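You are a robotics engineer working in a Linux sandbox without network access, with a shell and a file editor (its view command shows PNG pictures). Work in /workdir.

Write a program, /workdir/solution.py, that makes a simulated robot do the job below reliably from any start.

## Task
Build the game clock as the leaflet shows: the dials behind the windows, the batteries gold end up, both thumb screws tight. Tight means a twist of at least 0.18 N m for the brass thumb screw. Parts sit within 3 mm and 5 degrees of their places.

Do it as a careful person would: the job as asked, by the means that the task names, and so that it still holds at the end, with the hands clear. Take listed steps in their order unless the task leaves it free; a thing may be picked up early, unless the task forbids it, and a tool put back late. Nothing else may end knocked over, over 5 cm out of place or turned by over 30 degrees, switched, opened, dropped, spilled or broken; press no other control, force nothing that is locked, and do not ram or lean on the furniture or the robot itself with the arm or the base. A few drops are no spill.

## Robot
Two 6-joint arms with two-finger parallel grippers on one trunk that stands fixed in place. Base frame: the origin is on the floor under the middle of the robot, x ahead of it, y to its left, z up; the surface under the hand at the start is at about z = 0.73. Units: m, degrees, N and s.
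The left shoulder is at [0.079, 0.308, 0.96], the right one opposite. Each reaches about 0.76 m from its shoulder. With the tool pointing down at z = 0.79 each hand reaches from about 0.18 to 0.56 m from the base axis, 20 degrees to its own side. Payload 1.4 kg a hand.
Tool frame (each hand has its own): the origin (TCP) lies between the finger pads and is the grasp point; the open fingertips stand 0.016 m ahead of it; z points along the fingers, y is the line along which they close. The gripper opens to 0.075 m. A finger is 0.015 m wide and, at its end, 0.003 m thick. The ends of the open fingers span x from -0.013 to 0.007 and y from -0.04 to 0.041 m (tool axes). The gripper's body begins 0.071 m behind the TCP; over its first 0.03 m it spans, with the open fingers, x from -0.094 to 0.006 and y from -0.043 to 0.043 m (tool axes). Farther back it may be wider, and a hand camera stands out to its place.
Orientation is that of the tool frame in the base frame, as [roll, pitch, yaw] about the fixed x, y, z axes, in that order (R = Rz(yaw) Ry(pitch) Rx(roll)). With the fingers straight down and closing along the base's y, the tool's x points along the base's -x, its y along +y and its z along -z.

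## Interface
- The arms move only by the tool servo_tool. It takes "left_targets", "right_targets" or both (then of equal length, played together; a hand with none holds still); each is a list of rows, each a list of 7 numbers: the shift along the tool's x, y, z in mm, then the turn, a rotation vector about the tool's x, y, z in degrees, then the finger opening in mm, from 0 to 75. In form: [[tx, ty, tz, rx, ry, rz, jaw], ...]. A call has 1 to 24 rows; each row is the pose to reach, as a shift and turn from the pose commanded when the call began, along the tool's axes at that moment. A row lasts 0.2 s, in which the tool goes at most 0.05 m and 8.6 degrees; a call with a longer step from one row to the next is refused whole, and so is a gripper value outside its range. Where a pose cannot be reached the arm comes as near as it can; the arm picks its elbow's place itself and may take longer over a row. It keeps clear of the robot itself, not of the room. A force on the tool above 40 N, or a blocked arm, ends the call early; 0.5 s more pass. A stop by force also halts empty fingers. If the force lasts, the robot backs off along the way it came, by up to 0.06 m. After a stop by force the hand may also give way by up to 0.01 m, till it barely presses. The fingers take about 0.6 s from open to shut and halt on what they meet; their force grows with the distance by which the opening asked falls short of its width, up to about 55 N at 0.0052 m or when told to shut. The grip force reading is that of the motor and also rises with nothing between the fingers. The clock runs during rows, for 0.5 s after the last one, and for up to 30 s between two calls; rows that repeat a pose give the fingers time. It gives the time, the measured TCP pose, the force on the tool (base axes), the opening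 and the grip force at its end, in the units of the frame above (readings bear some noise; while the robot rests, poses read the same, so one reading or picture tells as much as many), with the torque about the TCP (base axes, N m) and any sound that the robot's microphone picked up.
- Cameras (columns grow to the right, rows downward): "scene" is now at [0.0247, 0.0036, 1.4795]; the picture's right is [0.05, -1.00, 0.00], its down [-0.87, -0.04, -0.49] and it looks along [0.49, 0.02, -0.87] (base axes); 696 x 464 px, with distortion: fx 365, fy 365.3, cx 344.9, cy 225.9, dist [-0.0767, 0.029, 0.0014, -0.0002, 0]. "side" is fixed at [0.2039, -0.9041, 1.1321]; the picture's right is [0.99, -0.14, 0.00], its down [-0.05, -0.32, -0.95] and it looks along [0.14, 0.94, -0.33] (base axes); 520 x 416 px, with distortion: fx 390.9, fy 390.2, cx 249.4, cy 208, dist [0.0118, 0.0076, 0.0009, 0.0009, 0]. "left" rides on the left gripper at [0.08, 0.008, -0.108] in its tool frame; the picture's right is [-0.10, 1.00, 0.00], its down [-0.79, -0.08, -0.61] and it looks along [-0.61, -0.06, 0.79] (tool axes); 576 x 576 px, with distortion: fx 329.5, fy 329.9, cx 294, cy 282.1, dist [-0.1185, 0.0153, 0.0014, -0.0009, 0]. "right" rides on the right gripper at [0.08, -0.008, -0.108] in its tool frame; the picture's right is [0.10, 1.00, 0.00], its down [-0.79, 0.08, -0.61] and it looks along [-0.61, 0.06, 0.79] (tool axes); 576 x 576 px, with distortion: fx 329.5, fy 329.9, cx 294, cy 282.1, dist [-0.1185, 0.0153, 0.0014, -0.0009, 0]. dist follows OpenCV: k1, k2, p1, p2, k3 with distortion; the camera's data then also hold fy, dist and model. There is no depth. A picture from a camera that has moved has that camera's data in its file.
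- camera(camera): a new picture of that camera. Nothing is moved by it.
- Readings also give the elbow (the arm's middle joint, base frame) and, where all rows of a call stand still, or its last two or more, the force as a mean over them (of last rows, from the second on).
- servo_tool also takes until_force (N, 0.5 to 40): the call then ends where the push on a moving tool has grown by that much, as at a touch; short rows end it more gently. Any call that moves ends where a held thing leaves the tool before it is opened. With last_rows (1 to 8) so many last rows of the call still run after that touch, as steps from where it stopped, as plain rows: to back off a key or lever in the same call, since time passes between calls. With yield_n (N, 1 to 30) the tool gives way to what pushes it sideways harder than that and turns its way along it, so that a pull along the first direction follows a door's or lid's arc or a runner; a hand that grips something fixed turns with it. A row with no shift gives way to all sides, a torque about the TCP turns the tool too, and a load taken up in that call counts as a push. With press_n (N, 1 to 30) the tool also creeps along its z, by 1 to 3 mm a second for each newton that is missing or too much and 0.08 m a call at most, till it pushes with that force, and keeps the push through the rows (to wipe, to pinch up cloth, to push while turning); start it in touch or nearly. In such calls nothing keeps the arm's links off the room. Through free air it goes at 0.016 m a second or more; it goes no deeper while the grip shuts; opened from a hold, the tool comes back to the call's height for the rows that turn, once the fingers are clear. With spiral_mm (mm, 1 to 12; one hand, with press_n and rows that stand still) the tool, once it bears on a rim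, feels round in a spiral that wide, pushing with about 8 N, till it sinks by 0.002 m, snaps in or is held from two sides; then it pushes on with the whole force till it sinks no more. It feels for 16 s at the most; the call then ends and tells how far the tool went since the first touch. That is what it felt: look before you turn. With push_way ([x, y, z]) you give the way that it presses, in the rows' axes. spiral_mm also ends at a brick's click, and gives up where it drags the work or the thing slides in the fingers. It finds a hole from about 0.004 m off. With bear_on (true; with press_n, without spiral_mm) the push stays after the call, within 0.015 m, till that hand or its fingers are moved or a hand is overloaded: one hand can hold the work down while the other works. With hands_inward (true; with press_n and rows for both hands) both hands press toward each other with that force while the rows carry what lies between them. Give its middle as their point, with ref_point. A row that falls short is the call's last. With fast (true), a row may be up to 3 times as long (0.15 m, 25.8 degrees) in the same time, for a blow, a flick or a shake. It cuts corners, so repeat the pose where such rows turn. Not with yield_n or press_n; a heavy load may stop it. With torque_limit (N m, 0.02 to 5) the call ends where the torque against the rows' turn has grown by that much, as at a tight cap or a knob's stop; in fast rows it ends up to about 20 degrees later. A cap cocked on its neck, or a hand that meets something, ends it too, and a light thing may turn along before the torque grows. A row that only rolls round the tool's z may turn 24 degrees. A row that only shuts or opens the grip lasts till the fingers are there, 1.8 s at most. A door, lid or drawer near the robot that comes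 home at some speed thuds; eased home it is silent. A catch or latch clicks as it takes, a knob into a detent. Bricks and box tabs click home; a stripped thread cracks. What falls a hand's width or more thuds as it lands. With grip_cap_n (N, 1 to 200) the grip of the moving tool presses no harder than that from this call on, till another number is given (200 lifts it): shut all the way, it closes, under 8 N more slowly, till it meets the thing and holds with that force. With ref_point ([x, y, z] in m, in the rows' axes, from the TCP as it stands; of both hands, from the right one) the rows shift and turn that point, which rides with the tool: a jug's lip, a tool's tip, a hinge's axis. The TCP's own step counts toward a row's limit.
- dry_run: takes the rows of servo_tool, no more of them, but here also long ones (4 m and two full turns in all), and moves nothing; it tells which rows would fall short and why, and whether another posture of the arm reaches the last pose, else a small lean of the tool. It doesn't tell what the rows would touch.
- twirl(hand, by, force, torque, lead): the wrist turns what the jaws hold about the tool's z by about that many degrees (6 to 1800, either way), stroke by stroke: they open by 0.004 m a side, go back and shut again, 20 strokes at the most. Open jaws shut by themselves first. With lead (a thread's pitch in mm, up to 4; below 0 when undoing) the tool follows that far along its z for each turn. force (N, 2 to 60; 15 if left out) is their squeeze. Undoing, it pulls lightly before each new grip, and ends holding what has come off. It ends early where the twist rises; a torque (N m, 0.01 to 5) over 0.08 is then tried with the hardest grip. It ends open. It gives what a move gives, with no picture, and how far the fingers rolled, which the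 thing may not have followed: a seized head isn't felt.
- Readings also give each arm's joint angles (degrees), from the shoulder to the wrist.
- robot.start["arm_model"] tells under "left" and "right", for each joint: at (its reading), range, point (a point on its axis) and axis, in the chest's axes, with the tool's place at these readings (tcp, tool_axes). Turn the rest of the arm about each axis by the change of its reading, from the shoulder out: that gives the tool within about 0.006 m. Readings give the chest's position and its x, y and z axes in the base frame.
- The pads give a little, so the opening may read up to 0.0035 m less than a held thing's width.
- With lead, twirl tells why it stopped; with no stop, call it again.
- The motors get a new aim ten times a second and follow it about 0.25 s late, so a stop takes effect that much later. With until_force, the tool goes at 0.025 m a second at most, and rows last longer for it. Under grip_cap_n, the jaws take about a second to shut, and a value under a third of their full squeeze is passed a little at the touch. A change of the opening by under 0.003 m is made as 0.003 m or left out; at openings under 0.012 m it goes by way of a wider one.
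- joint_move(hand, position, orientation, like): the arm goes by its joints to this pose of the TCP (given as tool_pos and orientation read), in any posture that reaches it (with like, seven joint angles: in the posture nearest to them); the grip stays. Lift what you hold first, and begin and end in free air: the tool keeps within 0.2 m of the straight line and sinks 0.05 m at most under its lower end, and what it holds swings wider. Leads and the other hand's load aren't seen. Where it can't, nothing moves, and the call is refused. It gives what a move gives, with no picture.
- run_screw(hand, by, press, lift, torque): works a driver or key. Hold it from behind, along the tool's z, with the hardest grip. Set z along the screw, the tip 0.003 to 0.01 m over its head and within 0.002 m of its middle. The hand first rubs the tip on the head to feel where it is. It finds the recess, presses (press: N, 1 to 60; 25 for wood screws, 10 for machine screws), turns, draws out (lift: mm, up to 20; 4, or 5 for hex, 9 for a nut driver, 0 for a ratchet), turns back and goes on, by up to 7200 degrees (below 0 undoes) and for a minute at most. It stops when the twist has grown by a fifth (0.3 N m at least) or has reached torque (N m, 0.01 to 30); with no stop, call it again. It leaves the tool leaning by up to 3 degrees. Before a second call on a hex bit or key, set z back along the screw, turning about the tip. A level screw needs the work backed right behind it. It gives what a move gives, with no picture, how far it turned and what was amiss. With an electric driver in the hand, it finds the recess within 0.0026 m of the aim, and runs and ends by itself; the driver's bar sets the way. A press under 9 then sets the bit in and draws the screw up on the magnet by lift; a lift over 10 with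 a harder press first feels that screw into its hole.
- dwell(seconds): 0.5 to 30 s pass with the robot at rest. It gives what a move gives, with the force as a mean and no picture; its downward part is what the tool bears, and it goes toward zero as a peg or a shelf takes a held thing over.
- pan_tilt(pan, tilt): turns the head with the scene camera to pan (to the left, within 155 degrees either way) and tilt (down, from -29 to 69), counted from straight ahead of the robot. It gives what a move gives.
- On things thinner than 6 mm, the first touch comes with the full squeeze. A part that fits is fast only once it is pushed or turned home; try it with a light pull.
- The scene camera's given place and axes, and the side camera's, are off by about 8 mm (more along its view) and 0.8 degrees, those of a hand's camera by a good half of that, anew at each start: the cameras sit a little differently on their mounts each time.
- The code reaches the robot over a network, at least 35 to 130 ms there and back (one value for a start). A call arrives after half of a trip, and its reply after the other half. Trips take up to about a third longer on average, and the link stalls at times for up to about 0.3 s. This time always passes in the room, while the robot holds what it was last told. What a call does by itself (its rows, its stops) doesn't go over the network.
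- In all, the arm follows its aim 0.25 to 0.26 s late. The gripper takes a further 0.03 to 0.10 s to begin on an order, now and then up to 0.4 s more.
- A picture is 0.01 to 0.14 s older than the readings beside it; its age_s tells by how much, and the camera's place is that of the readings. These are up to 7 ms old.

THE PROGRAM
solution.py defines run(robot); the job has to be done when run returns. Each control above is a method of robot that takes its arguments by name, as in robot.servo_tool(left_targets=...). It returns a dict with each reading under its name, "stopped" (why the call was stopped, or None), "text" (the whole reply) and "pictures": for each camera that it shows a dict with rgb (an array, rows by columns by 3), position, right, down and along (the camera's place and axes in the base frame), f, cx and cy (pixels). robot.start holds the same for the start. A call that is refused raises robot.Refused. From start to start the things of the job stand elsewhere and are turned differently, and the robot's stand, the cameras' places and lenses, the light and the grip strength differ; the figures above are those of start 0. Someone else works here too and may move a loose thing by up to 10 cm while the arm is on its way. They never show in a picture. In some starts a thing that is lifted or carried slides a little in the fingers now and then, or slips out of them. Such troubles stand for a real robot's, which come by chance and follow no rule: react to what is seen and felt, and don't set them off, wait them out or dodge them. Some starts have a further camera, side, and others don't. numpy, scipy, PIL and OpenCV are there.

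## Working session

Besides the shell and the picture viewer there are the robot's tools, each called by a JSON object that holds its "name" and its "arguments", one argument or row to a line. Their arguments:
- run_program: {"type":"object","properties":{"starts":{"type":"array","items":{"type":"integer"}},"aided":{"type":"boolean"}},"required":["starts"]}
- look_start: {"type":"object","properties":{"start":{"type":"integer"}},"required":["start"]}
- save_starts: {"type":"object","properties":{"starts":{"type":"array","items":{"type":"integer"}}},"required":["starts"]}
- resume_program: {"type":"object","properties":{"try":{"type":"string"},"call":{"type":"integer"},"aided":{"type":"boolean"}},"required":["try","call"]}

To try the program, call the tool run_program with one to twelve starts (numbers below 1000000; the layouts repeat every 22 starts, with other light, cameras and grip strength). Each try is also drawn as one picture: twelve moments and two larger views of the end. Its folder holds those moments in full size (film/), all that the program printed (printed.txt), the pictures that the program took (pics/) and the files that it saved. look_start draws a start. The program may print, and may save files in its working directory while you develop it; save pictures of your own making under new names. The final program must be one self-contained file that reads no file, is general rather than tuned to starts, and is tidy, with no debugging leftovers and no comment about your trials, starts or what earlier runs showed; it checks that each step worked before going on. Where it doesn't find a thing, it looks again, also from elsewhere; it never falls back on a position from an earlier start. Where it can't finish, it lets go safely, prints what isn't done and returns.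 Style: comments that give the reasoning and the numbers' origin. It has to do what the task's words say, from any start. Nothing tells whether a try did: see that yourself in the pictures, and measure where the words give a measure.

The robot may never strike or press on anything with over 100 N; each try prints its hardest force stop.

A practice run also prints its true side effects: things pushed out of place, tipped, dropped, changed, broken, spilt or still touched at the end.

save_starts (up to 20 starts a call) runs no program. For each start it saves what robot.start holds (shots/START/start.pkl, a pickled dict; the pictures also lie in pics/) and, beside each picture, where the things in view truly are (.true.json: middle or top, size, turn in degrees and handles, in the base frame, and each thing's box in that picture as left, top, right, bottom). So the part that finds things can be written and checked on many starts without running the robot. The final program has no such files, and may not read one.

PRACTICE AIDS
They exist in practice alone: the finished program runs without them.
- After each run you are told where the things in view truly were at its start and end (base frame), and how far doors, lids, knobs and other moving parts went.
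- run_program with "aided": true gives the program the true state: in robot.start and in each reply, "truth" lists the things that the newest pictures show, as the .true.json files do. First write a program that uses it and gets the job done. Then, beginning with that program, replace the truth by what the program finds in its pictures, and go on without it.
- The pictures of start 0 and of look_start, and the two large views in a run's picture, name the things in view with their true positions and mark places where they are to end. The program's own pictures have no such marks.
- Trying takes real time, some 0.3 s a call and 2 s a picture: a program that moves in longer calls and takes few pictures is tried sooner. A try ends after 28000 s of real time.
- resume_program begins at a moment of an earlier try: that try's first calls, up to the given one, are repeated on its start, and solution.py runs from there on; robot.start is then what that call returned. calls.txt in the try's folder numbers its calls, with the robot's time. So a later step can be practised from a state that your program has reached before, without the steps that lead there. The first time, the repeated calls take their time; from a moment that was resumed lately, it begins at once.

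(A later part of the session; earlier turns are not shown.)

```bash
cd /workdir; cat src/60_motion.py src/55_ground.py
```

```text
# ----------------------------------------------------------------------------- collisions

def shut_hand():
    """The hand as spheres (x, y, z, radius) in the tool frame, the fingers as points; and the
    side to which each moves when the hand opens."""
    points = []
    for z in np.array([16, 12, 8, 4, 0, -6, -12, -20, -28, -35, -46, -52, -62]) * MM:
        far, thick = finger(z)
        count = int((FINGER_NEAR - far) / (5 * MM if z > -0.015 else 10 * MM)) + 2
        points.append(grid(np.linspace(far, FINGER_NEAR, count), (-thick, -1e-6, 1e-6, thick), [z], [0]))
    # Body, motor, and the camera on its stalk; each a few mm larger than it is.
    body = grid(np.linspace(-82, -5, 5), np.linspace(-36, 36, 5), [-85], [17])
    rest = [(-44, 0, -110, 37), (-44, 0, -140, 37), (-44, 0, -166, 42), (-85, 0, -100, 17),
            (90, 0, -120, 25), (55, 0, -125, 18), (20, 0, -120, 20)]
    spheres = np.vstack(points + [body * MM, np.array(rest) * MM])
    return spheres[:, :3], spheres[:, 3], np.outer(np.sign(spheres[:, 1]) * (spheres[:, 3] == 0), Y)


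HAND, HAND_RADII, HAND_SIDES = shut_hand()


def hand_points(width):
    return HAND + np.multiply.outer(np.divide(width, 2), HAND_SIDES)


def arm_spheres(frames):
    """The motor that stands out from the wrist, then upper arm and forearm, as spheres:
    centres (..., n, 3) and radii."""
    joints = [F[..., :3, 3] for F in frames]
    share = np.linspace(0, 1, 6)[:, None]
    links = [joints[j][..., None, :] * (1 - share) + joints[j + 1][..., None, :] * share for j in (1, 2)]
    centres = np.concatenate([apply(frames[4], [(0.072, 0, 0)])] + links, -2)
    return centres, np.r_[0.042, np.tile(np.linspace(0.048, 0.056, 6), 2)]


def nearest(points, radii, scene, cap):
    """For each row of spheres (n, m, 3): its least distance from (shape, pose) pairs, up to cap."""
    least = np.full(len(points), cap)
    for shape, T in scene:
        rows, cols = np.nonzero(norm(points - apply(T, shape.middle)) < shape.radius + radii + cap)
        local = apply(inv(T), points[rows, cols])
        near = (np.abs(local - shape.middle) - (shape.high - shape.middle)).max(-1) < radii[cols] + cap
        np.minimum.at(least, rows[near], shape.distance(local[near]) - radii[cols[near]])
    return least


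# The slab that the arms stand on and their feet, as far out as dry_run finds the robot's body.
STAND = Shape([box("dark", (-300, 160), (-520, 520), (700, 905))]
              + both(lambda s: [rod("dark", 105, (905, 1000), (60, s * 300))]))


class Hand:
    """Moves one arm, and knows what is in its way."""
    # Friction holds each joint back by about this much; both ways are learnt as it moves.
    BAND = np.array([0.25, 0.8, 0.55, 0.5, 0.45, 0.35]) * DEG
    STIFFNESS = np.array([80, 80, 80, 30, 10, 10.0])  # N m / rad, from the sag under the case

    def __init__(self, robot, world, arm):
        self.robot, self.world, self.arm = robot, world, arm
        self.other = next(a for a in world.arms if a is not arm)
        self.lag = np.array([-self.BAND, self.BAND])
        self.jaw, self.load, self.home = arm.width, 0.0, arm.q.copy()
        self.span = 0.0  # the opening that was read when it gripped what it holds
        self.balks = 0  # how often that has failed to go into its seat since
        self.reply = robot.start
        self.sync()

    def held(self):
        return next(iter(self.world.children(self.arm)), None)

    def lost_hold(self):
        """The fingers have closed further, to under half: what they held is gone."""
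        return self.held() is not None and self.arm.width < self.span / 2

    # -- what is in the way

    def spheres(self, arm, q, width, carried=None):
        frames = arm.frames(q)
        load = apply(carried[1], carried[0].body) if carried else np.zeros((0, 3))
        centres, radii = arm_spheres(frames)
        points = apply(frames[-1], hand_points(width)), apply(frames[-1], load), centres
        return np.concatenate(points, -2), np.r_[HAND_RADII, np.zeros(len(load)), radii]

    def clearance(self, q, width=None, carried=None, scene=None, cap=0.03, alone=False):
        """The least distance from the surroundings, up to cap, at each of the postures q.

        carried: (shape, pose in the tool) of what the hand holds. scene: (shape, pose) pairs.
        alone: as if the other arm were parked.
        """
        world = self.world
        if scene is None:
            scene = world.obstacles()
        points, radii = self.spheres(self.arm, q, self.jaw if width is None else width, carried)
        height = points[..., 2] - TABLE - radii
        aside = np.maximum(world.ground.at(world.ground.free, points) - radii, height - 0.3)
        walls = world.ground.at(world.ground.room, points) - radii
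        # The fingertips may come as near to the table as a low part needs them to.
        least = np.minimum(np.min([height + 3 * MM * (radii == 0), aside, walls], (0, 2)),
                           nearest(points, radii, scene, cap))
        least = np.minimum(least, nearest(points[:, :-12:3], radii[:-12:3], [(STAND, np.eye(4))], cap))
        if carried:
            # A load stays above the table, in case it slips out.
            middle = apply(self.arm.tool(q) @ carried[1], carried[0].middle)
            least = np.minimum(least, np.maximum(world.ground.at(world.ground.inside, middle) / 2, 7 * MM))
        if not alone:
            theirs, sizes = self.spheres(self.other, self.other.q, self.other.width)
            # Every fifth point will do, with 15 mm to spare.
            a, b = (np.flatnonzero((r > 0) | (np.arange(len(r)) % 5 == 0)) for r in (radii, sizes))
            apart = norm(points[:, a, None] - theirs[b]) - radii[a, None] - sizes[b] - 0.015
            least = np.minimum(least, apart.min((1, 2)))
        return np.where(room(q) > 0, least, -1)

    def burden(self):
        thing = self.held()
        return thing and (thing.shape, thing.local)

    # -- moving

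    def take(self, reply):
        """Takes in the readings of a reply."""
        for arm in self.world.arms:
            before = arm.q
            arm.read(reply)
            self.world.moved(arm, norm(arm.q - before))
        self.reply = reply
        self.log("read", reply)  # DEV

    def command(self, q):
        """Commands a posture near by outright. Tells whether the robot took that.

        Rows count from the last command, which is never told; and the robot cuts a command
        short without a word where the arm is nearly stretched.
        """
        name, T = self.arm.name, chain(self.arm.base, q)[-1]
        angles = Rotation.from_matrix(T[:3, :3]).as_euler("xyz", degrees=True)
        try:
            self.take(self.robot.joint_move(hand=name, position=T[:3, 3].tolist(), orientation=angles.tolist(),
                                            like=list(self.reply[name + "_joint angles"])))
        except self.robot.Refused:
            say("  refused", __import__("sys").exc_info()[1])  # DEV
            return False
        self.aim = q
        return True

    def sync(self):
        """Commands the posture that is read or, close to the robot's body, one nearer to home."""
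        self.push = np.zeros(6)
        if not any(self.command(self.arm.q + share * (self.home - self.arm.q)) for share in (0, 0.05, 0.15, 0.4)):
            raise Trouble(f"the {self.arm.name} arm is stuck")

    def send(self, aims, **options):
        """Commands these joint angles in turn, a row each, as poses of the tool."""
        rows = [self.aim]
        for aim in aims:
            step = gap(*chain(self.arm.base, np.array([rows[-1], aim]))[-1])
            count = int(max(norm(step[:3]) / 0.04, norm(step[3:]) / (7.5 * DEG))) + 1
            rows += list(np.linspace(rows[-1], aim, count + 1)[1:])
        for first in range(0, len(rows) - 1, 24):
            part = np.array(rows[first:first + 25])
            poses = chain(self.arm.base, part)[-1]
            targets = np.c_[gap(poses[0], poses[1:]) / np.repeat((MM, DEG), 3),
                            np.full(len(part) - 1, min(self.jaw / MM, 75))]
            self.aim = part[-1]
            try:
                self.take(self.robot.servo_tool(**{self.arm.name + "_targets": targets.tolist()}, **options))
                reason = self.reply["stopped"] or "out of reach" * ("out of reach" in self.reply["text"])
            except self.robot.Refused as refusal:
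                reason = str(refusal)
            if reason:
                self.sync()
                raise Stopped(f"the {self.arm.name} arm was stopped: {reason}")

    def follow(self, path, free=True, **options):
        """Takes the motors along a path, aiming ahead by friction's lag and the load's sag.

        Returns how far the joints ended short. In free air the lags are corrected by that.
        """
        path, pushes, last = np.array(path), [], self.arm.q
        if room(path).min() < -DEG:
            raise Trouble(f"a move is out of the {self.arm.name} arm's reach")
        for q in path:
            self.push = np.clip(self.push + (q - last) / (0.1 * DEG), -1, 1)
            pushes.append(self.push)
            last = q
        frames = chain(self.arm.base, path)
        sag = levers(frames, frames[-1][:, :3, 3], -Z * self.load) / self.STIFFNESS
        lags = self.lag.mean(0) + np.array(pushes) * np.diff(self.lag, axis=0) / 2
        # The shoulder's friction grows with its load: by half of the usual for each 0.25 m.
        lags[:, 1] *= 0.3 + 0.6 * self.arm.lever(path)[:, 1]
        aims = path - sag + lags
        self.send(list(aims) + [aims[-1]], **options)
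        short = path[-1] - self.arm.q
        self.arm.side = np.where(np.abs(self.push) > 0.99, self.push, self.arm.side)
        if free:
            self.learn(short)
        self.log("follow", path[-1], self.aim, self.push, self.arm.q, self.load, free)  # DEV
        return short

    def learn(self, short, gain=0.35):
        self.lag += gain * np.clip(short, -DEG, DEG) * (np.outer((-1, 1), self.push) > 0.99)

    def grip(self, width):
        """Opens or shuts the fingers; the arm keeps its aim."""
        if abs(width - self.jaw) > 0.5 * MM:
            self.jaw = width
            self.send([self.aim] * 2)

    def straight(self, start, end, step=4 * MM):
        """Motor angles along a straight line of the tool, between two true poses."""
        way = gap(start, end)
        count = int(max(norm(way[:3]) / step, norm(way[3:]) / (step * 5))) + 1
        return self.arm.angles(start @ nudge(np.outer(np.arange(1, count + 1) / count, way)), self.arm.side)

    def glide(self, end, step=6 * MM, free=True):
        """Moves the tool straight to a true pose."""
        return self.follow(self.straight(self.arm.tool(), end, step), free)

    def raised(self, q, lift):
        """A posture with the hand about so much higher: straight up if possible, else by
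        leaning the upper arm back, which always is."""
        T = self.arm.tool(q)
        inward = unit((self.arm.base[:3, 3] - T[:3, 3]) * (1, 1, 0))
        for slant in (0, 0.5, 1):
            higher = self.arm.angles(shifted(T, lift * (Z + slant * inward)))
            if room(higher) > 2 * DEG:
                return higher
        return q - np.eye(6)[1] * lift / norm((T[:3, 3] - self.arm.base[:3, 3])[:2])

    def route(self, start, goal, carried):
        """Corner postures of a free way between two postures, or None.

        If it can, the way keeps 25 mm clear, except near its ends, where it may begin as tight
        as the ends themselves; and it passes above the tallest part (0.11 m), since someone
        may have moved one.
        """
        ends = self.clearance(np.array([start, goal]), carried=carried)
        tips = self.arm.tool(np.array([start, goal]))[:, :3, 3]
        known = {}

        def clear(a, b, floor, margin):
            q = np.linspace(a, b, int(np.abs(b - a).max() / (2.5 * DEG)) + 3)
            away = self.arm.tool(q)[:, None, :3, 3] - tips
            if ((away[..., 2] < 0.8 * norm(away[..., :2]) - 0.02).all(1) & (away[:, 0, 2] + tips[0, 2] < floor)).any():
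                return False
            if (key := a.tobytes() + b.tobytes()) not in known:
                known[key] = self.clearance(q, carried=carried)
            need = np.minimum((np.minimum(ends, 0.4 * margin) + 8 * margin * norm(away)).min(1), margin)
            return (known[key] > need - 2 * MM).all()

        lifts = (0, 0.04, 0.09, 0.14, 0.2)
        ups, downs = ([self.raised(q, lift) if lift else q for lift in lifts] for q in (start, goal))
        for rule in ((TABLE + 0.13, 0.025), (TABLE + 0.13, 0.012), (0, 0.012), (0, 0.006)):
            for i, j in sorted(np.ndindex(5, 5), key=lambda ij: sum(ij) + 0.1 * max(ij)):
                corners = [start, ups[i], downs[j], goal]
                if all(clear(*corners[k:k + 2], *rule) for k in (1, 0, 2)):
                    return corners[1 + (i == 0):3] + [goal] * (j > 0)
        return None

    def travel(self, goal):
        """Goes to a posture by a free way, easing into each corner."""
        if room(goal) < 0:
            raise Trouble(f"a place is out of the {self.arm.name} arm's reach")
        corners = self.route(self.arm.q, goal, self.burden())
        if corners is None:
            raise Trouble(f"the {self.arm.name} arm finds no free way")
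        path = [self.arm.q]
        for corner in corners:
            poses = self.arm.tool(np.linspace(path[-1], corner, 9))
            steps = gap(poses[:-1], poses[1:])
            pace = 0.6 if self.load > 3 else 1
            count = int(max(norm(steps[:, :3]).sum() / 0.03, norm(steps[:, 3:]).sum() / (6 * DEG)) / pace) + 3
            ease = np.interp(np.arange(1, count + 1), np.arange(count + 1), np.r_[0, np.cumsum(
                np.minimum(np.minimum(np.arange(1, count + 1), np.arange(count, 0, -1)), 3))])
            path += list(path[-1] + np.outer(ease / ease[-1], corner - path[-1]))
        self.follow(path[1:], free=False)
        before = self.arm.tool()  # DEV
        if not self.command(self.aim):
            self.sync()
        if norm(gap(before, self.arm.tool())[:3]) > 2 * MM: say("  anchor", gap(before, self.arm.tool()))  # DEV
        if np.abs(goal - self.arm.q).max() > 4 * DEG:
            self.sync()
            raise Trouble(f"the {self.arm.name} arm did not get where it was sent")

    def rise(self, lift):
        """Backs off upward, as the hand came."""
        self.follow(np.linspace(self.arm.q, self.raised(self.arm.q, lift), int(lift / 0.01) + 2)[1:], free=False)

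    def park(self):
        """Takes the arm out of the way: drawn in, high, and as far to its side as there is room.
        With a load it stays out over the table."""
        rests = np.array([(np.sign(self.arm.base[1, 3]) * aside, *bends, 0, 0) for aside in (45, 30, 15, 0)
                          for bends in [(0, 10, -25), (15, -5, -25)] * bool(self.held()) or [(-15, 5, -10)]]) * DEG
        rest = rests[np.argmax(np.minimum(self.clearance(rests, carried=self.burden(), alone=True), 0.028))]
        if np.abs(self.arm.q - rest).max() > 5 * DEG:
            self.travel(rest)

    def look(self):
        picture = self.robot.camera(camera=self.arm.name)["pictures"][self.arm.name]
        self.log("look", picture)  # DEV
        return self.world.digest(self.arm, picture)

    def log(self, *a):  # DEV
        pass  # DEV
class Ground:
    """A map of the table in 1 cm cells: where its top was seen, and where something unknown."""
    CELL, CORNER, SIZE = 0.01, np.array([-0.2, -1.2]), (140, 240)

    def __init__(self, arms):
        cells = self.CORNER + grid(*map(np.arange, self.SIZE)) * self.CELL
        self.points = np.c_[cells, np.full(len(cells), TABLE)]
        self.reach = np.min([norm(cells - arm.base[:2, 3]) for arm in arms], 0).reshape(self.SIZE)
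        self.bare, self.strange, self.under = np.zeros((3, *self.SIZE), np.uint8)
        # Where the arms stand at the start, and round their feet, there is no wall.
        self.stood = np.zeros(self.SIZE, bool)
        for arm in arms:
            for centre, radius in [*zip(*arm_spheres(arm.frames())), (arm.base[:3, 3], 0.15),
                                   (arm.camera()[:3, 3], 0.02), (arm.tool()[:3, 3], 0.04)]:
                self.stood |= (norm(cells - centre[:2]) < radius + 0.02).reshape(self.SIZE)
        self.settle()

    def record(self, labels, lens, camera, things):
        """labels: a picture's, with the known things blanked. things: those just seen."""
        seen = apply(inv(camera), self.points)
        label = np.where(norm(seen) < 0.8, lookup(labels, lens.project(seen)), UNSEEN).reshape(self.SIZE)
        self.bare |= label == COLOURS.index("table")
        self.strange += (label != COLOURS.index("table")) & (label != UNSEEN) & (self.strange < 2)
        for thing in things:
            cells = (apply(thing.pose(), thing.shape.body)[:, 1::-1] - self.CORNER[::-1]) / self.CELL
            cv2.fillConvexPoly(self.under, cv2.convexHull(cells.round().astype(np.int32)), 1)
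        self.settle()

    def settle(self):
        """Works out how far each cell lies inside the table, from walls and from the unknown.

        A room is convex, so there is no wall within the hull of all that is known to be free.
        The leaflet stands behind the parts, 0.3 m high. So beyond the near half metre, a low
        hand keeps to where table or a part was seen, or to gaps in that under 9 cm wide.
        """
        def hull(mask):
            filled = np.zeros(self.SIZE, np.uint8)
            if mask.any():
                cv2.fillConvexPoly(filled, cv2.convexHull(cv2.findNonZero(mask)), 1)
            return filled

        def opened(mask, size):
            return cv2.morphologyEx(mask.astype(np.uint8), cv2.MORPH_OPEN, np.ones((size, size)))

        top, unknown = hull(opened(self.bare, 3)), 1 - (self.bare | self.under)
        tall = cv2.dilate(opened(unknown, 9), np.ones((5, 5))) & unknown & (self.reach > 0.52)
        self.inside, self.room, self.free, self.apart = (
            cv2.distanceTransform(a, cv2.DIST_L2, 5) * self.CELL - self.CELL
            for a in (top, hull(top | self.stood), 1 - tall, 1 - opened(unknown, 3)))

    def at(self, layer, points):
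        return lookup(layer, (points[..., 1::-1] - self.CORNER[::-1]) / self.CELL)
```

```bash
cd /workdir; cat src/70_grips.py; cat src/65_looking.py
```

```text
# ------------------------------------------------------------------------ grips and seats

# Where each kind may be pinched: a point on it (mm), the line of closing, the width there (mm)
# and what speaks against that place. The later ones serve when a part has fallen over.
ROUGH = 5  # such a pinch is only good for fetching a part from a tight corner or from far out
PINCHES = {
    "case": [((0, 0, 86), X, 12, 0)] + [((0, y, z), Y, 6, z - 96) for y in (-33, 33) for z in (97, 99.5)],
    "pane": [((x, 0, 79), Y, 3, abs(x) / 100) for x in (-74, -40, 0, 40, 74)],
    "movement": [((0, 10, 70.5), X, 13.8, 0), ((0, 10, 70.5), Y, 9.8, 0.3), ((0, 0, 54), Y, 29.6, 1),
                 ((-22, 0, 54), Y, 29.6, 1), ((22, 0, 54), Y, 29.6, 1), ((0, 0, 32), X, 64, 2)],
    "battery": [((0, 0, 44), Y, 13.6, 0), ((0, 0, 25), Y, 13.6, 1)],
    "rocker": [((x, 0, z), line, width, abs(x) / 60) for x in (-36, -18, 18, 36)
               for z, line, width in ((5, Y, 12.2), (4, Z, 8))],
    "top": [((0, 0, 19), Y, 13, 0), ((0, 0, 19), X, 34, 0.3)] + both(lambda s: [((s * 43, 0, 20.5), X, 16.2, ROUGH)]),
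    "black plunger": [((0, 0, 34), Y, 23.8, 0), ((0, -10, 32.7), Z, 11.5, ROUGH)],
    "white plunger": [((0, 0, 34), Y, 23.8, 0), ((0, -10, 32.7), Z, 11.5, ROUGH)],
    "screw": [((0, 0, 26), Y, 23.6, 0), ((0, -12, 26), Z, 10, ROUGH)],
}
PAD = 12 * MM  # the point of the tool's z, 4 mm behind the fingertips, that goes to a pinch
WIDE, NARROW = 16 * MM, 7 * MM  # how much wider than the part the fingers come and leave


class Grips:
    """All grips of a kind: the tool's pose on the part, the width, and a cost; and the pose and
    the opening with which the tool comes to it.

    The pane often stands too far out for fingers that are square to it. Fingers that come
    askew turn it, with its light holder, as they shut; 30 degrees would be out of place.
    """

    def __init__(self, kind):
        rows = []
        skews = np.array([0, -11, 11, -22, 22] if kind == "pane" else [0]) * DEG
        for point, line, width, cost in PINCHES[kind]:
            point, width = np.array(point) * MM, width * MM
            # A round part looks the same from the other side, so one side will do for it.
            for y in (line,) if kind in ROUND and line is Y else (line, -line):
                z = -Z if line is not Z else Y
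                for tilt, back, skew in grid(np.arange(-18, 18) * 10 * DEG, np.array([0, 2.5]) * MM, skews):
                    T = pose(np.c_[np.cross(y, z), y, z] @ about(Y, tilt)) @ pose(p=-(PAD + back) * Z)
                    rows.append((shifted(T, point), width, cost + back / (5 * MM) + abs(skew) / (7 * DEG),
                                 pose(about(Z, skew), point) @ T, width + WIDE + 0.04 * abs(skew)))
        tool, width, cost, approach, opening = map(np.array, zip(*rows))
        free = np.min([nearest(apply(T, hand_points(w)), HAND_RADII, [(SHAPES[kind], np.eye(4))], 2 * MM)
                       for T, w in ((tool, width + NARROW), (approach, opening))], 0) > MM
        if kind in ROUND:
            # The camera, which sits about here in the tool, should see how it leans in the fingers.
            cost += 1.5 * (angle_between(tool[:, :3, :3] @ (0.08, 0, -0.12), Z) < END_ON)
        self.tool, self.width, self.cost, self.approach, self.opening = (
            a[free] for a in (tool, width, cost, approach, opening))


def workable(tools):
    """Grips that can come and go straight up: closing about level, fingers not level."""
    return (np.abs(tools[..., 2, 1]) < 0.48) & (tools[..., 2, 2] < -0.3)


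class Seat:
    """A part's place in the case, and heights of its foot on the way there (mm): inside, where
    it can only slide on down; mouth, where it meets the tight opening; over, clear of all."""

    def __init__(self, kind, x, y, z, inside, mouth, over):
        self.kind, self.local, self.thing = kind, pose(p=np.array([x, y, z]) * MM), None
        self.inside, self.mouth, self.over = ((height - z) * MM for height in (inside, mouth, over))
        self.poses = alike(kind, self.local)
        self.drop = self.cost = None
        self.failures = []  # the moves to it that went wrong
        self.twist = 0.0  # of a screw, as measured (N m)

    def misfit(self, case, thing):
        """How far a thing is from this seat: shift and turn in the case's axes."""
        return gap(self.local, like(self.kind, inv(case.pose()) @ thing.pose(), self.local))

    def holds(self, case, thing):
        """Whether a thing is seen to sit here. Pictures are good to about 3 mm, and a thing that
        is held up stands too high or leans. Little shows of one that sits deep."""
        off = self.misfit(case, thing) / max(self.mouth / 0.025, 1)
        return thing.belief > 0 and norm(off[:2]) < 5 * MM and off[2] < 4 * MM and norm(off[3:]) < 5 * DEG

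    def fill(self, world, thing):
        """Takes a thing as sitting here, until a picture shows it otherwise."""
        world.reset(thing, world.case.pose() @ self.local, spread((0.5, 0.5, 1), 0.7), world.case)
        thing.play, thing.belief, self.thing = world.doubt(thing, spread((3, 3, 5), 5)), 2, thing

    def prepare(self, grips, scene):
        """How far above the seat each grip has to let go, so that the fingers clear the scene."""
        tools = self.poses[:, None] @ grips.tool
        widths = np.broadcast_to(grips.width + NARROW, tools.shape[:2])
        self.drop = np.full(tools.shape[:2], np.inf)
        left = workable(tools) & (np.abs(tools[..., 2, 1]) < 0.01) & (grips.cost < ROUGH)
        for drop in np.linspace(0, self.inside, int(self.inside / (3 * MM)) + 2):
            points = apply(shifted(tools[left], drop * Z), hand_points(widths[left]))
            free = nearest(points, HAND_RADII, scene, 3 * MM) > 2 * MM
            self.drop[left] = np.where(free, drop, np.inf)
            left[left] = ~free
        self.cost = self.drop / 0.03 + (angle_between(tools[..., :3, 2], -Z) / (45 * DEG)) ** 2


def seats(grips):
    """The leaflet's steps 2 to 6. Seen from the windows, -x is on the left."""
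    steps = [Seat("pane", 0, -28, 12, 50, 104, 112),
             *both(lambda s: [Seat("movement", s * 43, -10, 16, 40, 74, 112)]),
             Seat("rocker", 0, 0, 92, 97.5, 102, 112),
             *both(lambda s: [Seat("battery", s * 43, 19.3, 46, 67, 74, 112)]),
             Seat("top", 0, 0, 98, 101, 104, 116),
             Seat("black plunger", -43, 0, 100, 108, 118.7, 134),
             Seat("white plunger", 43, 0, 100, 108, 118.7, 134),
             *both(lambda s: [Seat("screw", s * 95, 0, 101.5, 105, 110.4, 122)])]
    for i, seat in enumerate(steps):
        seat.prepare(grips[seat.kind], [(SHAPES["case"], np.eye(4))] + [(SHAPES[s.kind], s.local) for s in steps[:i]])
    return steps
# -------------------------------------------------------------------------------- looking

class Scout:
    """Chooses where to look from, out of a pool of postures whose camera faces downward."""

    def __init__(self, world, hands):
        self.world, self.hands, self.pool = world, hands, {}
        for hand in hands:
            # Swing, shoulder, elbow, the hand's pitch, its lean and its roll.
            q = world.rng.uniform((-100, -25, -65, -70, -50, -112), (100, 85, 60, 30, 50, 112), (20000, 6)) * DEG
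            q[:, 3] -= q[:, 1] + q[:, 2]
            T = hand.arm.tool(q)
            x, y, z = T[:, :3, 3].T
            self.pool[hand] = q[(room(q) > 10 * DEG) & (x > 0.15) & (z > TABLE + 0.06) & (z < TABLE + 0.42) &
                                (np.hypot(x - hand.arm.base[0, 3], y - hand.arm.base[1, 3]) > 0.18) &
                                ((T @ hand.arm.eye())[:, 2, 2] < -0.3)]
        ground = world.ground
        cells = ground.points.reshape(*ground.SIZE, 3)[::3, ::3]
        self.spots = cells[(ground.reach[::3, ::3] < 0.85) & (cells[..., 0] > 0.1)] + 0.015 * Z
        self.covered, self.lure = np.zeros(len(self.spots)), 1.0

    def postures(self, hand):
        """Those of the pool that keep wrist and camera off the walls."""
        ground, q = self.world.ground, self.pool[hand]
        frames = hand.arm.frames(q)
        points = np.stack([frames[3], frames[-1], frames[-1] @ hand.arm.eye()])[..., :3, 3]
        return q[ground.at(ground.room, points).min(0) > 0.08]

    def quality(self, hand, q, points, scene=None):
        """How well points show from postures: 1 from 0.3 m straight above, 0 if not at all."""
        arm = hand.arm
        cameras = arm.tool(q) @ arm.eye()
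        seen = apply(inv(cameras), points)
        shows = ~lookup(cv2.dilate(arm.mask(hand.jaw, 15).astype(np.uint8), np.ones((41, 41))) > 0,
                        arm.lens.project(seen))
        for camera, rays, clear in zip(cameras, seen, shows) if scene else ():
            rays = rays[clear]
            depth = cast([(shape, inv(camera) @ T) for shape, T in scene], rays / rays[:, 2:])[0]
            clear[clear] = depth > rays[:, 2]
        distance = norm(seen)
        steep = np.clip((cameras[:, None, 2, 3] - points[:, 2]) / distance * 1.4, 0, 1)
        return shows * steep * 0.3 / np.maximum(distance, 0.15)

    def go(self, hand, q, scores, floor, clearance=0.025):
        """Takes a hand to the best of these postures that it can get to. Returns that one."""
        order = np.argsort(-scores)[:40]
        order = order[scores[order] > 0]
        if not len(order):
            return None
        low = hand.spheres(hand.arm, q[order], hand.jaw)
        fine = (low[0][..., 2] - low[1]).min(1) > TABLE + floor
        fine &= hand.clearance(q[order], carried=hand.burden()) > clearance
        for i in order[fine][:4]:
            if hand.route(hand.arm.q, q[i], hand.burden()):
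                hand.travel(q[i])
                return q[i]
        return None

    def forget(self, point, radius):
        """Takes the table as not yet seen, above all round a point where something was lost."""
        self.covered[:] = 0
        self.lure = 0.05 + np.exp(-(norm((self.spots - point)[:, :2]) / radius) ** 2)

    def sweep(self, hand):
        """Takes the picture that shows the most of the table not yet seen. Returns its gain."""
        world, ground = self.world, self.world.ground
        beyond = (ground.at(ground.inside, self.spots) < 0) * ground.at(ground.strange, self.spots)
        # Where no table shows and no part is known, there is something to be made out.
        riddle = (ground.at(ground.apart, self.spots) < 0.01) & (ground.at(ground.inside, self.spots) > 0.02) & \
            (ground.at(ground.reach, self.spots) < 0.72)
        want = self.lure * (0.25 ** (self.covered + beyond) + 2 * riddle * 0.6 ** self.covered)
        q = world.rng.permutation(self.postures(hand))[:1000]
        # Until all is known, the hand stays well above the tallest part.
        q = q[hand.arm.tool(q)[:, 2, 3] > TABLE + 0.19]
        effort = 1 + 0.1 * np.abs(q - hand.arm.q).max(1)
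        q = q[np.argsort(-(np.minimum(self.quality(hand, q, self.spots), 1) ** 2 @ want) / effort)[:40]]
        tall = [(t.shape, t.pose()) for t in world.named("case", "closed case", "movement") if not isinstance(t.parent, Thing)]
        gains = np.minimum(self.quality(hand, q, self.spots, tall), 1) ** 2
        if self.go(hand, q, gains @ want / (1 + 0.1 * np.abs(q - hand.arm.q).max(1)), 0.16) is None:
            return 0
        hand.look()
        gain = np.minimum(self.quality(hand, hand.arm.q[None], self.spots, tall)[0], 1) ** 2
        self.covered += gain
        return gain @ want

    def inspect(self, hand, thing, distance=0.2):
        """Looks at a thing from near by, from another side than the last time if possible."""
        world, arm = self.world, hand.arm
        points = apply(thing.pose(), thing.shape.skin[::len(thing.shape.skin) // 25])
        q = self.postures(hand)
        way = (arm.tool(q) @ arm.eye())[:, :3, 3] - thing.middle()
        near = np.exp(-(np.log(norm(way) / (distance + 0.6 * thing.shape.radius)) / 0.45) ** 2)
        near *= np.clip(angle_between(way, arm.camera()[:3, 3] - thing.middle()) / (35 * DEG), 0.3, 1)
        near *= unit(way)[:, 2].clip(0) ** 0.5
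        order = np.argsort(-np.nan_to_num(near) * (self.quality(hand, q, points[::4]) > 0).mean(1) ** 3)[:40]
        others = [(t.shape, t.pose()) for t in world.things if t is not thing and t.kind != "pane"]
        share = (self.quality(hand, q[order], points, others) > 0).mean(1)
        scores = near[order] * share ** 3 * (share > 0.5) / (1 + 0.1 * np.abs(q[order] - arm.q).max(1))
        if self.go(hand, q[order], scores, 0.03) is None:
            return False
        hand.look()
        return thing.seen == world.pictures
```

```bash
cd /workdir; cat src/50_world.py
```

```text
# ---------------------------------------------------------------------------------- world

class Thing:
    """A part or a holder. Its pose counts from its parent: the base, an arm's tool or a thing."""

    def __init__(self, kind, slot, local):
        self.kind, self.shape, self.slots = kind, SHAPES[kind], slice(slot, slot + 6)
        self.local, self.parent = local, None
        self.belief = 0  # grows with each sighting, falls when it is missed in plain view
        self.facing = 0  # evidence that it is not turned end for end
        self.seen = -1  # the number of the last picture that showed it
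        self.hidden = False  # the last picture could not tell
        self.play = None  # how it may have slid in the fingers or stuck above its seat (covariance)
        self.failures = []  # poses of the tool in which it could not be gripped

    def pose(self):
        if self.parent is None:
            return self.local
        return (self.parent.tool() if isinstance(self.parent, Arm) else self.parent.pose()) @ self.local

    def place(self, parent, T):
        self.parent, self.local, self.play = parent, np.eye(4), None
        self.local = inv(self.pose()) @ T

    def root(self):
        """The arm that carries it, by itself or on something else; None if it stands."""
        return self.parent.root() if isinstance(self.parent, Thing) else self.parent

    def middle(self):
        return apply(self.pose(), self.shape.middle)


class Fit:
    """A shape fitted to a picture, with its pose in the camera; see View.align and View.check."""

    def __init__(self, *results):
        self.motion, self.matrix, self.vector, self.support, self.marks = results[:5]
        self.agree, self.spill, self.share = results[5:]
        self.pose, self.score, self.end_on = None, None, False


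# Scores of fits run up to 1: one that needs no second thought, one that will do for a new
# thing, and one that will do for a thing where it was expected.
SURE, FRESH, GOOD = 0.8, 0.72, 0.62
UNIQUE = ("case", "closed case", "top", "pane holder")


class World:
    """All that is known: a Kalman filter over the arms' errors and the things' poses."""
    ROOM = 40  # things, with some to spare for false ones

    def __init__(self, start):
        self.arms = [Arm("left", 0, start), Arm("right", 36, start)]
        self.things, self.pictures = [], 0
        self.case = None  # the one that is built on, once that is settled
        self.sought = set(SHAPES) - {"closed case"}  # the kinds that may lie on the table
        self.astray = set()  # the kinds that are missed, and may have fallen anywhere
        self.excused = []  # things that were just missed in a picture, but then found in their place
        self.P = np.diag(np.r_[Arm.DOUBT, Arm.DOUBT, np.zeros(6 * self.ROOM)] ** 2)
        self.ground, self.rng = Ground(self.arms), np.random.default_rng(0)

    # -- the filter

    def sway(self, owner, camera=False):
        """The motion of a tool, a camera or a thing, in base axes, for each error."""
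        M = np.zeros((6, len(self.P)))
        if isinstance(owner, Arm):
            M[:, owner.slots] = owner.sway(camera)
        elif owner is not None:
            M = self.sway(owner.parent)
            M[:, owner.slots] += adjoint(owner.pose())
        return M

    def update(self, H, matrix, vector):
        """Takes in information (matrix, vector) on the motion H @ errors."""
        PH = self.P @ H.T
        gain = PH @ np.linalg.inv(np.eye(len(H)) + matrix @ H @ PH)
        change = gain @ vector
        self.P -= gain @ matrix @ PH.T
        self.P = (self.P + self.P.T) / 2
        for arm in self.arms:
            arm.errors += change[arm.slots].reshape(6, 6)
        for thing in self.things:
            thing.local = thing.local @ nudge(change[thing.slots])

    def moved(self, arm, travel):
        """Forgets an arm's drift after so much joint travel; it holds for about 30 degrees."""
        keep = np.exp(-travel / (30 * DEG))
        drift = np.arange(18, 24) + arm.slots.start
        arm.errors[3] *= keep
        self.P[drift] *= keep
        self.P[:, drift] *= keep
        self.P[drift, drift] += (1 - keep ** 2) * Arm.DOUBT[18:24] ** 2

    def doubt(self, thing, covariance, frame=None):
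        """A covariance of motions in this frame, or about a thing's middle, in the thing's axes."""
        A = adjoint(inv(thing.pose()) @ (pose(p=thing.middle()) if frame is None else frame))
        return A @ covariance @ A.T

    def unsettle(self, thing, covariance, frame=None):
        self.P[thing.slots, thing.slots] += self.doubt(thing, covariance, frame)

    def attach(self, thing, parent):
        """Gives a thing a new parent where it is, and carries the errors over."""
        T = thing.pose()
        H = adjoint(inv(T)) @ (self.sway(thing) - self.sway(parent))
        self.P[thing.slots] = H @ self.P
        self.P[:, thing.slots] = self.P @ H.T
        thing.place(parent, T)

    def reset(self, thing, T, covariance, parent=None, frame=None):
        """Starts a thing's estimate anew at pose T."""
        thing.place(parent, T)
        self.P[thing.slots] = self.P[:, thing.slots] = 0
        self.unsettle(thing, covariance, frame)

    def add(self, kind, T, covariance, parent=None):
        used = {thing.slots.start for thing in self.things}
        thing = Thing(kind, min(set(range(72, len(self.P), 6)) - used), T)
        self.things.append(thing)
        self.reset(thing, T, covariance, parent)
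        return thing

    def forget(self, thing):
        for child in self.children(thing):
            self.forget(child)
        self.things.remove(thing)

    def children(self, parent):
        return [thing for thing in self.things if thing.parent is parent]

    def named(self, *kinds):
        return sorted((t for t in self.things if t.kind in kinds), key=lambda t: -t.belief)

    def obstacles(self, *without):
        """(shape, pose) of everything that is not in a hand."""
        return [(t.shape, t.pose()) for t in self.things if t.root() not in without + tuple(self.arms)
                and t not in without and t.parent not in without]

    # -- pictures

    def scene(self, arm, without=None):
        """What can hide something from an arm's camera, in that camera's axes."""
        back = inv(arm.camera())
        return [(t.shape, back @ t.pose()) for t in self.things if t is not without and t.kind != "pane"]

    def other_arm(self, arm):
        """The pixels that the other arm covers in this arm's picture."""
        other = next(a for a in self.arms if a is not arm)
        frames = other.frames()
        centres, radii = arm_spheres(frames)
        seen = apply(inv(arm.camera()), np.vstack([apply(frames[-1], hand_points(other.width)), centres]))
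        mask, pixels = np.zeros(arm.lens.size[::-1], np.uint8), arm.lens.project(seen)
        sizes = (np.r_[HAND_RADII, radii] + 3 * MM) * arm.lens.f[0] / np.maximum(seen[:, 2], 0.02)
        for pixel, size in zip(pixels[seen[:, 2] > 0.02], sizes[seen[:, 2] > 0.02]):
            cv2.circle(mask, pixel.round().astype(int).tolist(), int(size) + 1, 1, -1)
        return mask > 0

    def gauge(self, arm, view):
        """Finds the camera's place on its mount from the fingertips, when table is behind them."""
        T = inv(arm.eye())
        if sum(abs(width - arm.width) < 0.02 for width in arm.gauged) >= 2 or self.children(arm):
            return
        pixels = arm.lens.project(apply(T, arm.finger_marks(T)[0]))
        behind = lookup(view.colours, pixels[:, None] + grid((-20, 0, 20), (-25, -10)))
        if np.mean(behind == COLOURS.index("table")) < 0.65 or \
                np.mean(np.isin(behind, (COLOURS.index("table"), COLOURS.index("dark")))) < 0.97:
            return
        H = adjoint(inv(arm.tool())) @ (self.sway(arm) - self.sway(arm, True))
        found = view.align(arm.finger_marks, T, H @ self.P @ H.T + spread(0.05, 0.02), self.rng)
        if found and found[3] > 0.8:
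            self.update(H, *found[1:3])
            arm.gauged.append(arm.width)

    def trial(self, arm, view, shape, T, prior, others, certain=False):
        """Fits a shape near pose T (base frame) to a picture. None if the picture can't tell.

        Unless it is certain what the thing is, more of its colour beside it speaks against it.
        If it is certain, a close view of a corner is as good as a far view of most of it.
        """
        T = inv(arm.camera()) @ T
        found = view.align(lambda at: view.marks(shape, at, others), T, prior, self.rng)
        if found is None:
            return None
        fit = Fit(*found, *view.check(shape, T @ nudge(found[0]), others))
        fit.pose = T @ nudge(fit.motion)
        if (rim := shape.end_rim(inv(fit.pose)[:3, 3])) is not None:
            # A rim by itself tells in which direction it lies (to 0.7 px), and no more.
            way = rim - inv(fit.pose)[:3, 3]
            H = adjoint(inv(pose(swing(Z, way), rim)))[:2] * arm.lens.f[0] / (0.7 * norm(way))
            fit.matrix, fit.vector, fit.end_on = H.T @ H, H.T @ H @ fit.motion, True
        fit.share = max(fit.share, min(fit.marks / 200, 0.7) * (certain and shape.radius > 0.1))
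        fit.score = fit.support - 2 * max(fit.spill - 0.02, 0) * (not certain) - max(0.55 - fit.agree, 0)
        fit.score -= max(fit.motion @ np.linalg.solve(prior, fit.motion) - 20, 0) / 40
        return fit

    def relation(self, arm, thing):
        """The motion of a thing against an arm's camera, in its own axes, for each error."""
        return adjoint(inv(thing.pose())) @ (self.sway(thing) - self.sway(arm, True))

    def sight(self, arm, view, thing, extra=0):
        H = self.relation(arm, thing)
        fit = self.trial(arm, view, thing.shape, thing.pose(), H @ self.P @ H.T + spread(0.05, 0.02) + extra,
                         self.scene(arm, thing), thing.parent is not None or thing is self.case or thing.belief > 2)
        self.note(arm, view, thing.kind, fit, "old")  # DEV
        return fit

    def second_sight(self, arm, view, thing):
        """Seeks a thing that fits badly farther off, as far as its play goes."""
        fit = self.sight(arm, view, thing)
        if fit and fit.score <= SURE and thing.play is not None:
            wider = self.sight(arm, view, thing, thing.play)
            if wider and wider.share > 0.3 and wider.score > max(fit.score + 0.1, GOOD):
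                self.P[thing.slots, thing.slots] += thing.play
                return wider
        return fit

    def accept(self, arm, thing, fit):
        """Takes in a fit's edges, unless they contradict what has been learnt since it began."""
        H, now = self.relation(arm, thing), gap(thing.pose(), arm.camera() @ fit.pose)
        vector = fit.vector + fit.matrix @ (now - fit.motion)
        prior = H @ self.P @ H.T + spread(0.05, 0.02)
        motion = np.linalg.solve(fit.matrix + np.linalg.inv(prior), vector)
        if motion @ np.linalg.solve(prior, motion) + (motion - now) @ fit.matrix @ (motion - now) > 40:
            return False
        self.update(H, fit.matrix, vector)
        thing.seen, thing.belief = self.pictures, min(thing.belief + 1, 4)
        return True

    def turn_over(self, arm, view, case):
        """The case fits its outline either way round; its windows and wells tell which is right."""
        others = self.scene(arm, case)
        for sign, turned in ((1, np.eye(4)), (-1, HALF_TURN)):
            T = inv(arm.camera()) @ case.pose() @ turned
            points, across, step, plain = view.marks(case.shape, T, others)
            x, y, z = points.T / MM
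            # The windows' rims, and the wells and the edge of the block that they are in.
            own = (y < -36.5) | (np.abs(z - 74) < 0.5) & (y > 5) & (y < 28) & (np.abs(x) > 12)
            if own.any():
                pixels, normals, _ = view.slopes(T, points[own], across[own])
                strength = view.crossings(pixels, normals, step[own], plain[own], 1.5)[1].max(1)
                case.facing += sign * np.sum(strength - 0.25) / 20
        if case.facing < 0:
            case.facing *= -1
            self.flip(case)

    def slacks(self, kind, T, view, blob):
        """The doubts about a new thing's pose, each with its handicap. It lies flat on the
        table, or else it leans or stands on another thing that it touches."""
        tilt = 2 if kind == "screw" else 0.3 if kind in ROUND else 0.1
        yield 0, spread((30, 30, 0.15 + tilt / 5), (tilt, tilt, 10))
        points = apply(T, SHAPES[kind].body)
        beside = lookup(view.labels, blob[::len(blob) // 300 + 1, None] + grid((-4, 4), (-4, 4)))
        if kind in PINCHES and kind != "case" and (np.mean(beside == COLOURS.index("pine")) > 0.03 or any(
                t.shape.distance(apply(inv(t.pose()), points)).min() < 3 * MM
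                for t in self.children(None) if t.kind != kind and t.shape.radius > 0.04)):
            yield 0.12, spread((30, 30, 6), (12, 12, 10))

    def unexplained(self, arm, view, margin=3):
        """A picture's labels without the things that are known to be there."""
        labels = view.labels.copy()
        for thing in self.things:
            if thing.kind != "pane" and (thing.seen == self.pictures or thing.root() or thing.hidden):
                labels[view.outline(thing.shape, inv(arm.camera()) @ thing.pose(), margin)] = UNSEEN
        return labels

    def blobs(self, arm, labels, colour, level=0.03):
        """The pixels of each patch of a colour that has a part's size at this level above the table."""
        mask = cv2.morphologyEx((labels == COLOURS.index(colour)).astype(np.uint8), cv2.MORPH_OPEN, np.ones((2, 2)))
        count, blobs, boxes, _ = cv2.connectedComponentsWithStats(mask)
        for i in 1 + np.argsort(-boxes[1:count, 4])[:10]:
            left, top, width, height, area = boxes[i]
            window = np.s_[max(top - 6, 0):top + height + 6, max(left - 6, 0):left + width + 6]
            inside = (blobs[window] == i).astype(np.uint8)
            rim = labels[window][cv2.dilate(inside, np.ones((11, 11))) > cv2.dilate(inside, np.ones((5, 5)))]
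            # Pictures of the parts on the leaflet have white all round; a tab has its movement.
            ground = np.isin(rim, [COLOURS.index(c) for c in ("table", "dark")[:1 + (colour == "red")]])
            blob = np.argwhere(inside)[:, ::-1] + (window[1].start, window[0].start)
            way = arm.camera()[:3, :3] @ arm.lens.rays(blob.mean(0))[0]
            depth = (TABLE + level - arm.camera()[2, 3]) / min(way[2], -1e-3)
            size = area * (depth / arm.lens.f[0] / MM) ** 2
            if area >= 14 and ground.mean() > 0.12 and depth * norm(way) < 0.75 and \
                    SIZES[colour][0] < size < SIZES[colour][1]:
                yield blob

    def discover(self, arm, view, colour, doubtful):
        """Tries the kinds that this colour stands for on each blob that nothing explains.

        doubtful: the fits of known things that were only fair; a new guess has to beat them.
        """
        kinds = [kind for kind in SIGNS[colour] if kind in self.sought]
        labels = self.unexplained(arm, view)
        for blob in self.blobs(arm, labels, colour) if kinds else ():
            if np.mean(lookup(labels, blob) == UNSEEN) > 0.5:
                continue
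            # The usual way of lying comes first, unless another fits clearly better.
            guesses = sorted(((score * (0.85 if n else 1), T, kind, n)
                              for kind in kinds for n, rest in enumerate(RESTING[kind])
                              for score, T in view.guess(kind, rest, colour, blob, labels, arm.camera(), self.rng)),
                             key=lambda guess: -guess[0])
            best = None
            for score, T, kind, lie in guesses[:4]:
                if score < max(0.3 * len(blob), 0.7 * guesses[0][0]):
                    break
                shape = SHAPES[kind]
                rivals = [t for t in self.children(None) if t.seen < self.pictures and t.kind in SIGNS[colour]
                          and norm(t.middle() - apply(T, shape.middle)) < 0.025 + 0.3 * shape.radius
                          and (t is not self.case or t.kind == kind)]
                others = [(t.shape, inv(arm.camera()) @ t.pose()) for t in self.things
                          if t.kind != "pane" and t not in rivals and t.parent not in rivals]
                for handicap, slack in self.slacks(kind, T, view, blob):
                    fit = self.trial(arm, view, shape, T, self.pinned(arm, shape, T, slack), others)
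                    self.note(arm, view, kind, fit, f"new{lie} {handicap}")  # DEV
                    if fit and fit.share > (0.75 if colour == "pine" else 0.4) and \
                            not self.collides(shape, arm.camera() @ fit.pose):
                        fit.score -= handicap + 0.08 * (lie > 0) + 0.3 * max(0.9 - fit.share, 0)
                        fit.score -= 0.2 * (fit.end_on and bool(rivals))
                        if best is None or fit.score > best[0].score:
                            best = fit, kind, T, slack, rivals
            if best and best[0].score > max([FRESH] + [doubtful[t].score + 0.05 for t in best[4] if t in doubtful]):
                thing = self.admit(arm, *best)
                labels[view.outline(thing.shape, inv(arm.camera()) @ thing.pose(), 3)] = UNSEEN

    def discover_stray(self, arm, view, kind):
        """Seeks a fallen part in any pose, on or against anything: wherever its colours show
        in the picture, but not in a drawing of all that is known."""
        shape, scene, camera = SHAPES[kind], self.scene(arm), arm.camera()
        ticks = [np.arange(1, n, 3) for n in arm.lens.size[::-1]]
        rays = arm.lens.rays(grid(*ticks)[:, ::-1])
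        depth, drawn, _ = cast(scene, rays)
        depth = np.minimum(depth, (camera[2, 3] - TABLE) / np.maximum(-rays @ camera[2, :3], 1e-3))
        depth, drawn = (a.reshape(len(ticks[0]), -1).repeat(3, 0).repeat(3, 1) for a in (depth, drawn))
        own = np.flatnonzero(AGREE[np.unique(shape.tint)].max(0) > 0.5)
        labels = np.where((drawn > 0) & ~np.isin(view.labels, [*own, UNSEEN]), np.uint8(0), view.labels)
        for label in own:
            expected = (AGREE[drawn, label] > 0.5) | ~AGREE.any(1)[drawn]
            labels[(labels == label) & (cv2.dilate(expected.astype(np.uint8), np.ones((9, 9))) > 0)] = UNSEEN
        colour, slack = next(c for c in SIGNS if kind in SIGNS[c]), spread(4, 12)
        for blob in list(self.blobs(arm, labels, colour, 0.07))[:3]:
            fits = []
            poses = camera @ view.tumble(kind, colour, blob, labels, depth, self.rng)
            for T in poses[self.ground.at(self.ground.inside, apply(poses, shape.middle)) >= 0]:
                fit = self.trial(arm, view, shape, T, self.pinned(arm, shape, T, slack), scene)
                self.note(arm, view, kind, fit, "stray")  # DEV
                if fit and fit.share > 0.6 and fit.score > FRESH and not fit.end_on and \
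                        not self.collides(shape, camera @ fit.pose):
                    fits.append((fit, kind, T, slack, []))
            if fits:
                self.admit(arm, *max(fits, key=lambda found: found[0].score))
                return

    def pinned(self, arm, shape, T, slack):
        """The doubt about a guess, in its own axes: its blob fixes it across the line of sight."""
        middle, slots = apply(T, shape.middle), np.s_[arm.slots, arm.slots]
        A, H = adjoint(inv(T) @ pose(p=middle)), adjoint(inv(T)) @ arm.sway(True)
        sideways = adjoint(inv(pose(swing(Z, middle - arm.camera()[:3, 3]), middle)) @ T)[:2]
        sideways /= 2 * MM + 0.04 * shape.radius
        return np.linalg.inv(np.linalg.inv(A @ slack @ A.T + H @ self.P[slots] @ H.T) + sideways.T @ sideways)

    def collides(self, shape, T):
        inner = apply(T, shape.skin - shape.normal * 3 * MM)
        return any(np.mean(t.shape.distance(apply(inv(t.pose()), inner)) < 0) > 0.15
                   for t in self.things if t.seen == self.pictures)

    def admit(self, arm, fit, kind, T, slack, rivals):
        """Takes in a new sighting. If that kind is missed near by, it is the same thing, moved."""
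        gone = [t for t in self.children(None) if t.seen < self.pictures and t.kind == kind and
                (kind in UNIQUE or not t.hidden) and norm(t.middle() - apply(T, SHAPES[kind].middle)) < 0.13]
        thing = next((t for t in rivals + gone if t.kind == kind), None)
        if thing is None:
            if len(self.things) > self.ROOM - 3:
                self.forget(min(self.children(None), key=lambda t: t.belief))
            thing = self.add(kind, T, slack)
            if kind == "pane holder" and "pane" in self.sought:
                # The pane stands 15 mm deep in the slot, which leaves it a little play.
                self.add("pane", shifted(T, 5 * MM * Z), spread((0.6, 0.6, 0.1), (0.8, 0.8, 0.2)), thing)
        else:
            backward = T[:3, 0] @ thing.pose()[:3, 0] < 0
            self.reset(thing, T, slack)
        self.accept(arm, thing, fit)
        if thing in rivals + gone and backward and kind in UNIQUE:
            self.flip(thing)
        for rival in rivals:
            if rival is not thing:
                self.forget(rival)
        return thing

    def flip(self, thing):
        """Turns a thing's estimate end for end."""
        A = adjoint(HALF_TURN)
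        thing.local = thing.local @ HALF_TURN
        self.P[thing.slots] = A @ self.P[thing.slots]
        self.P[:, thing.slots] = self.P[:, thing.slots] @ A.T

    def digest(self, arm, picture):
        """Takes in a picture of an arm's camera, made where the arm now stands."""
        self.pictures += 1
        view = View(picture, arm.lens)
        self.gauge(arm, view)
        view.hide(arm.mask(arm.width, 3 if arm.gauged else 18) | self.other_arm(arm))
        if self.case and not self.case.root():
            # The work on the case pushes it about.
            self.case.play = self.doubt(self.case, spread((6, 6, 0), (0, 0, 3)))
        # What shows whole and plainly fixes the camera first; the rest is then sought closely.
        doubtful = {}
        for first in (True, False):
            for thing in sorted(self.things, key=lambda t: (t.kind == "pane", -t.shape.radius)):
                if thing.seen < self.pictures and (first or thing in doubtful):
                    fit = self.sight(arm, view, thing) if first else self.second_sight(arm, view, thing)
                    thing.hidden = fit is None or fit.share < 0.5
                    if fit:
                        # The case is not left in doubt, as the parts in it are sought from it.
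                        plain = fit.share > (0.75 if first else 0.15) and fit.score > SURE
                        plain |= not first and thing is self.case and fit.share > 0.4 and fit.score > GOOD
                        if not (plain and self.accept(arm, thing, fit)):
                            doubtful[thing] = fit
        for colour in SIGNS:
            self.discover(arm, view, colour, doubtful)
        for kind in sorted(self.astray & self.sought):
            self.discover_stray(arm, view, kind)
        for thing, fit in doubtful.items():
            if thing in self.things and thing.seen < self.pictures:
                if fit.share > 0.4 and fit.score > GOOD:
                    self.accept(arm, thing, fit)
                elif fit.share > 0.6 and fit.agree < 0.2 and fit.support < 0.65 and thing not in self.excused and (
                        not isinstance(thing.parent, Thing) or thing.parent.seen == self.pictures):
                    thing.belief = max(thing.belief - 2, 0)
        for thing in self.named("case"):
            if thing.seen == self.pictures and not self.children(thing):
                self.turn_over(arm, view, thing)
        for thing in self.children(None):
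            if thing.belief <= 0 and thing is not self.case:
                self.forget(thing)
        self.ground.record(self.unexplained(arm, view, 5), arm.lens, arm.camera(),
                           [t for t in self.children(None) if t.seen == self.pictures])
        return view

    def note(self, *a):  # DEV
        pass  # DEV
```

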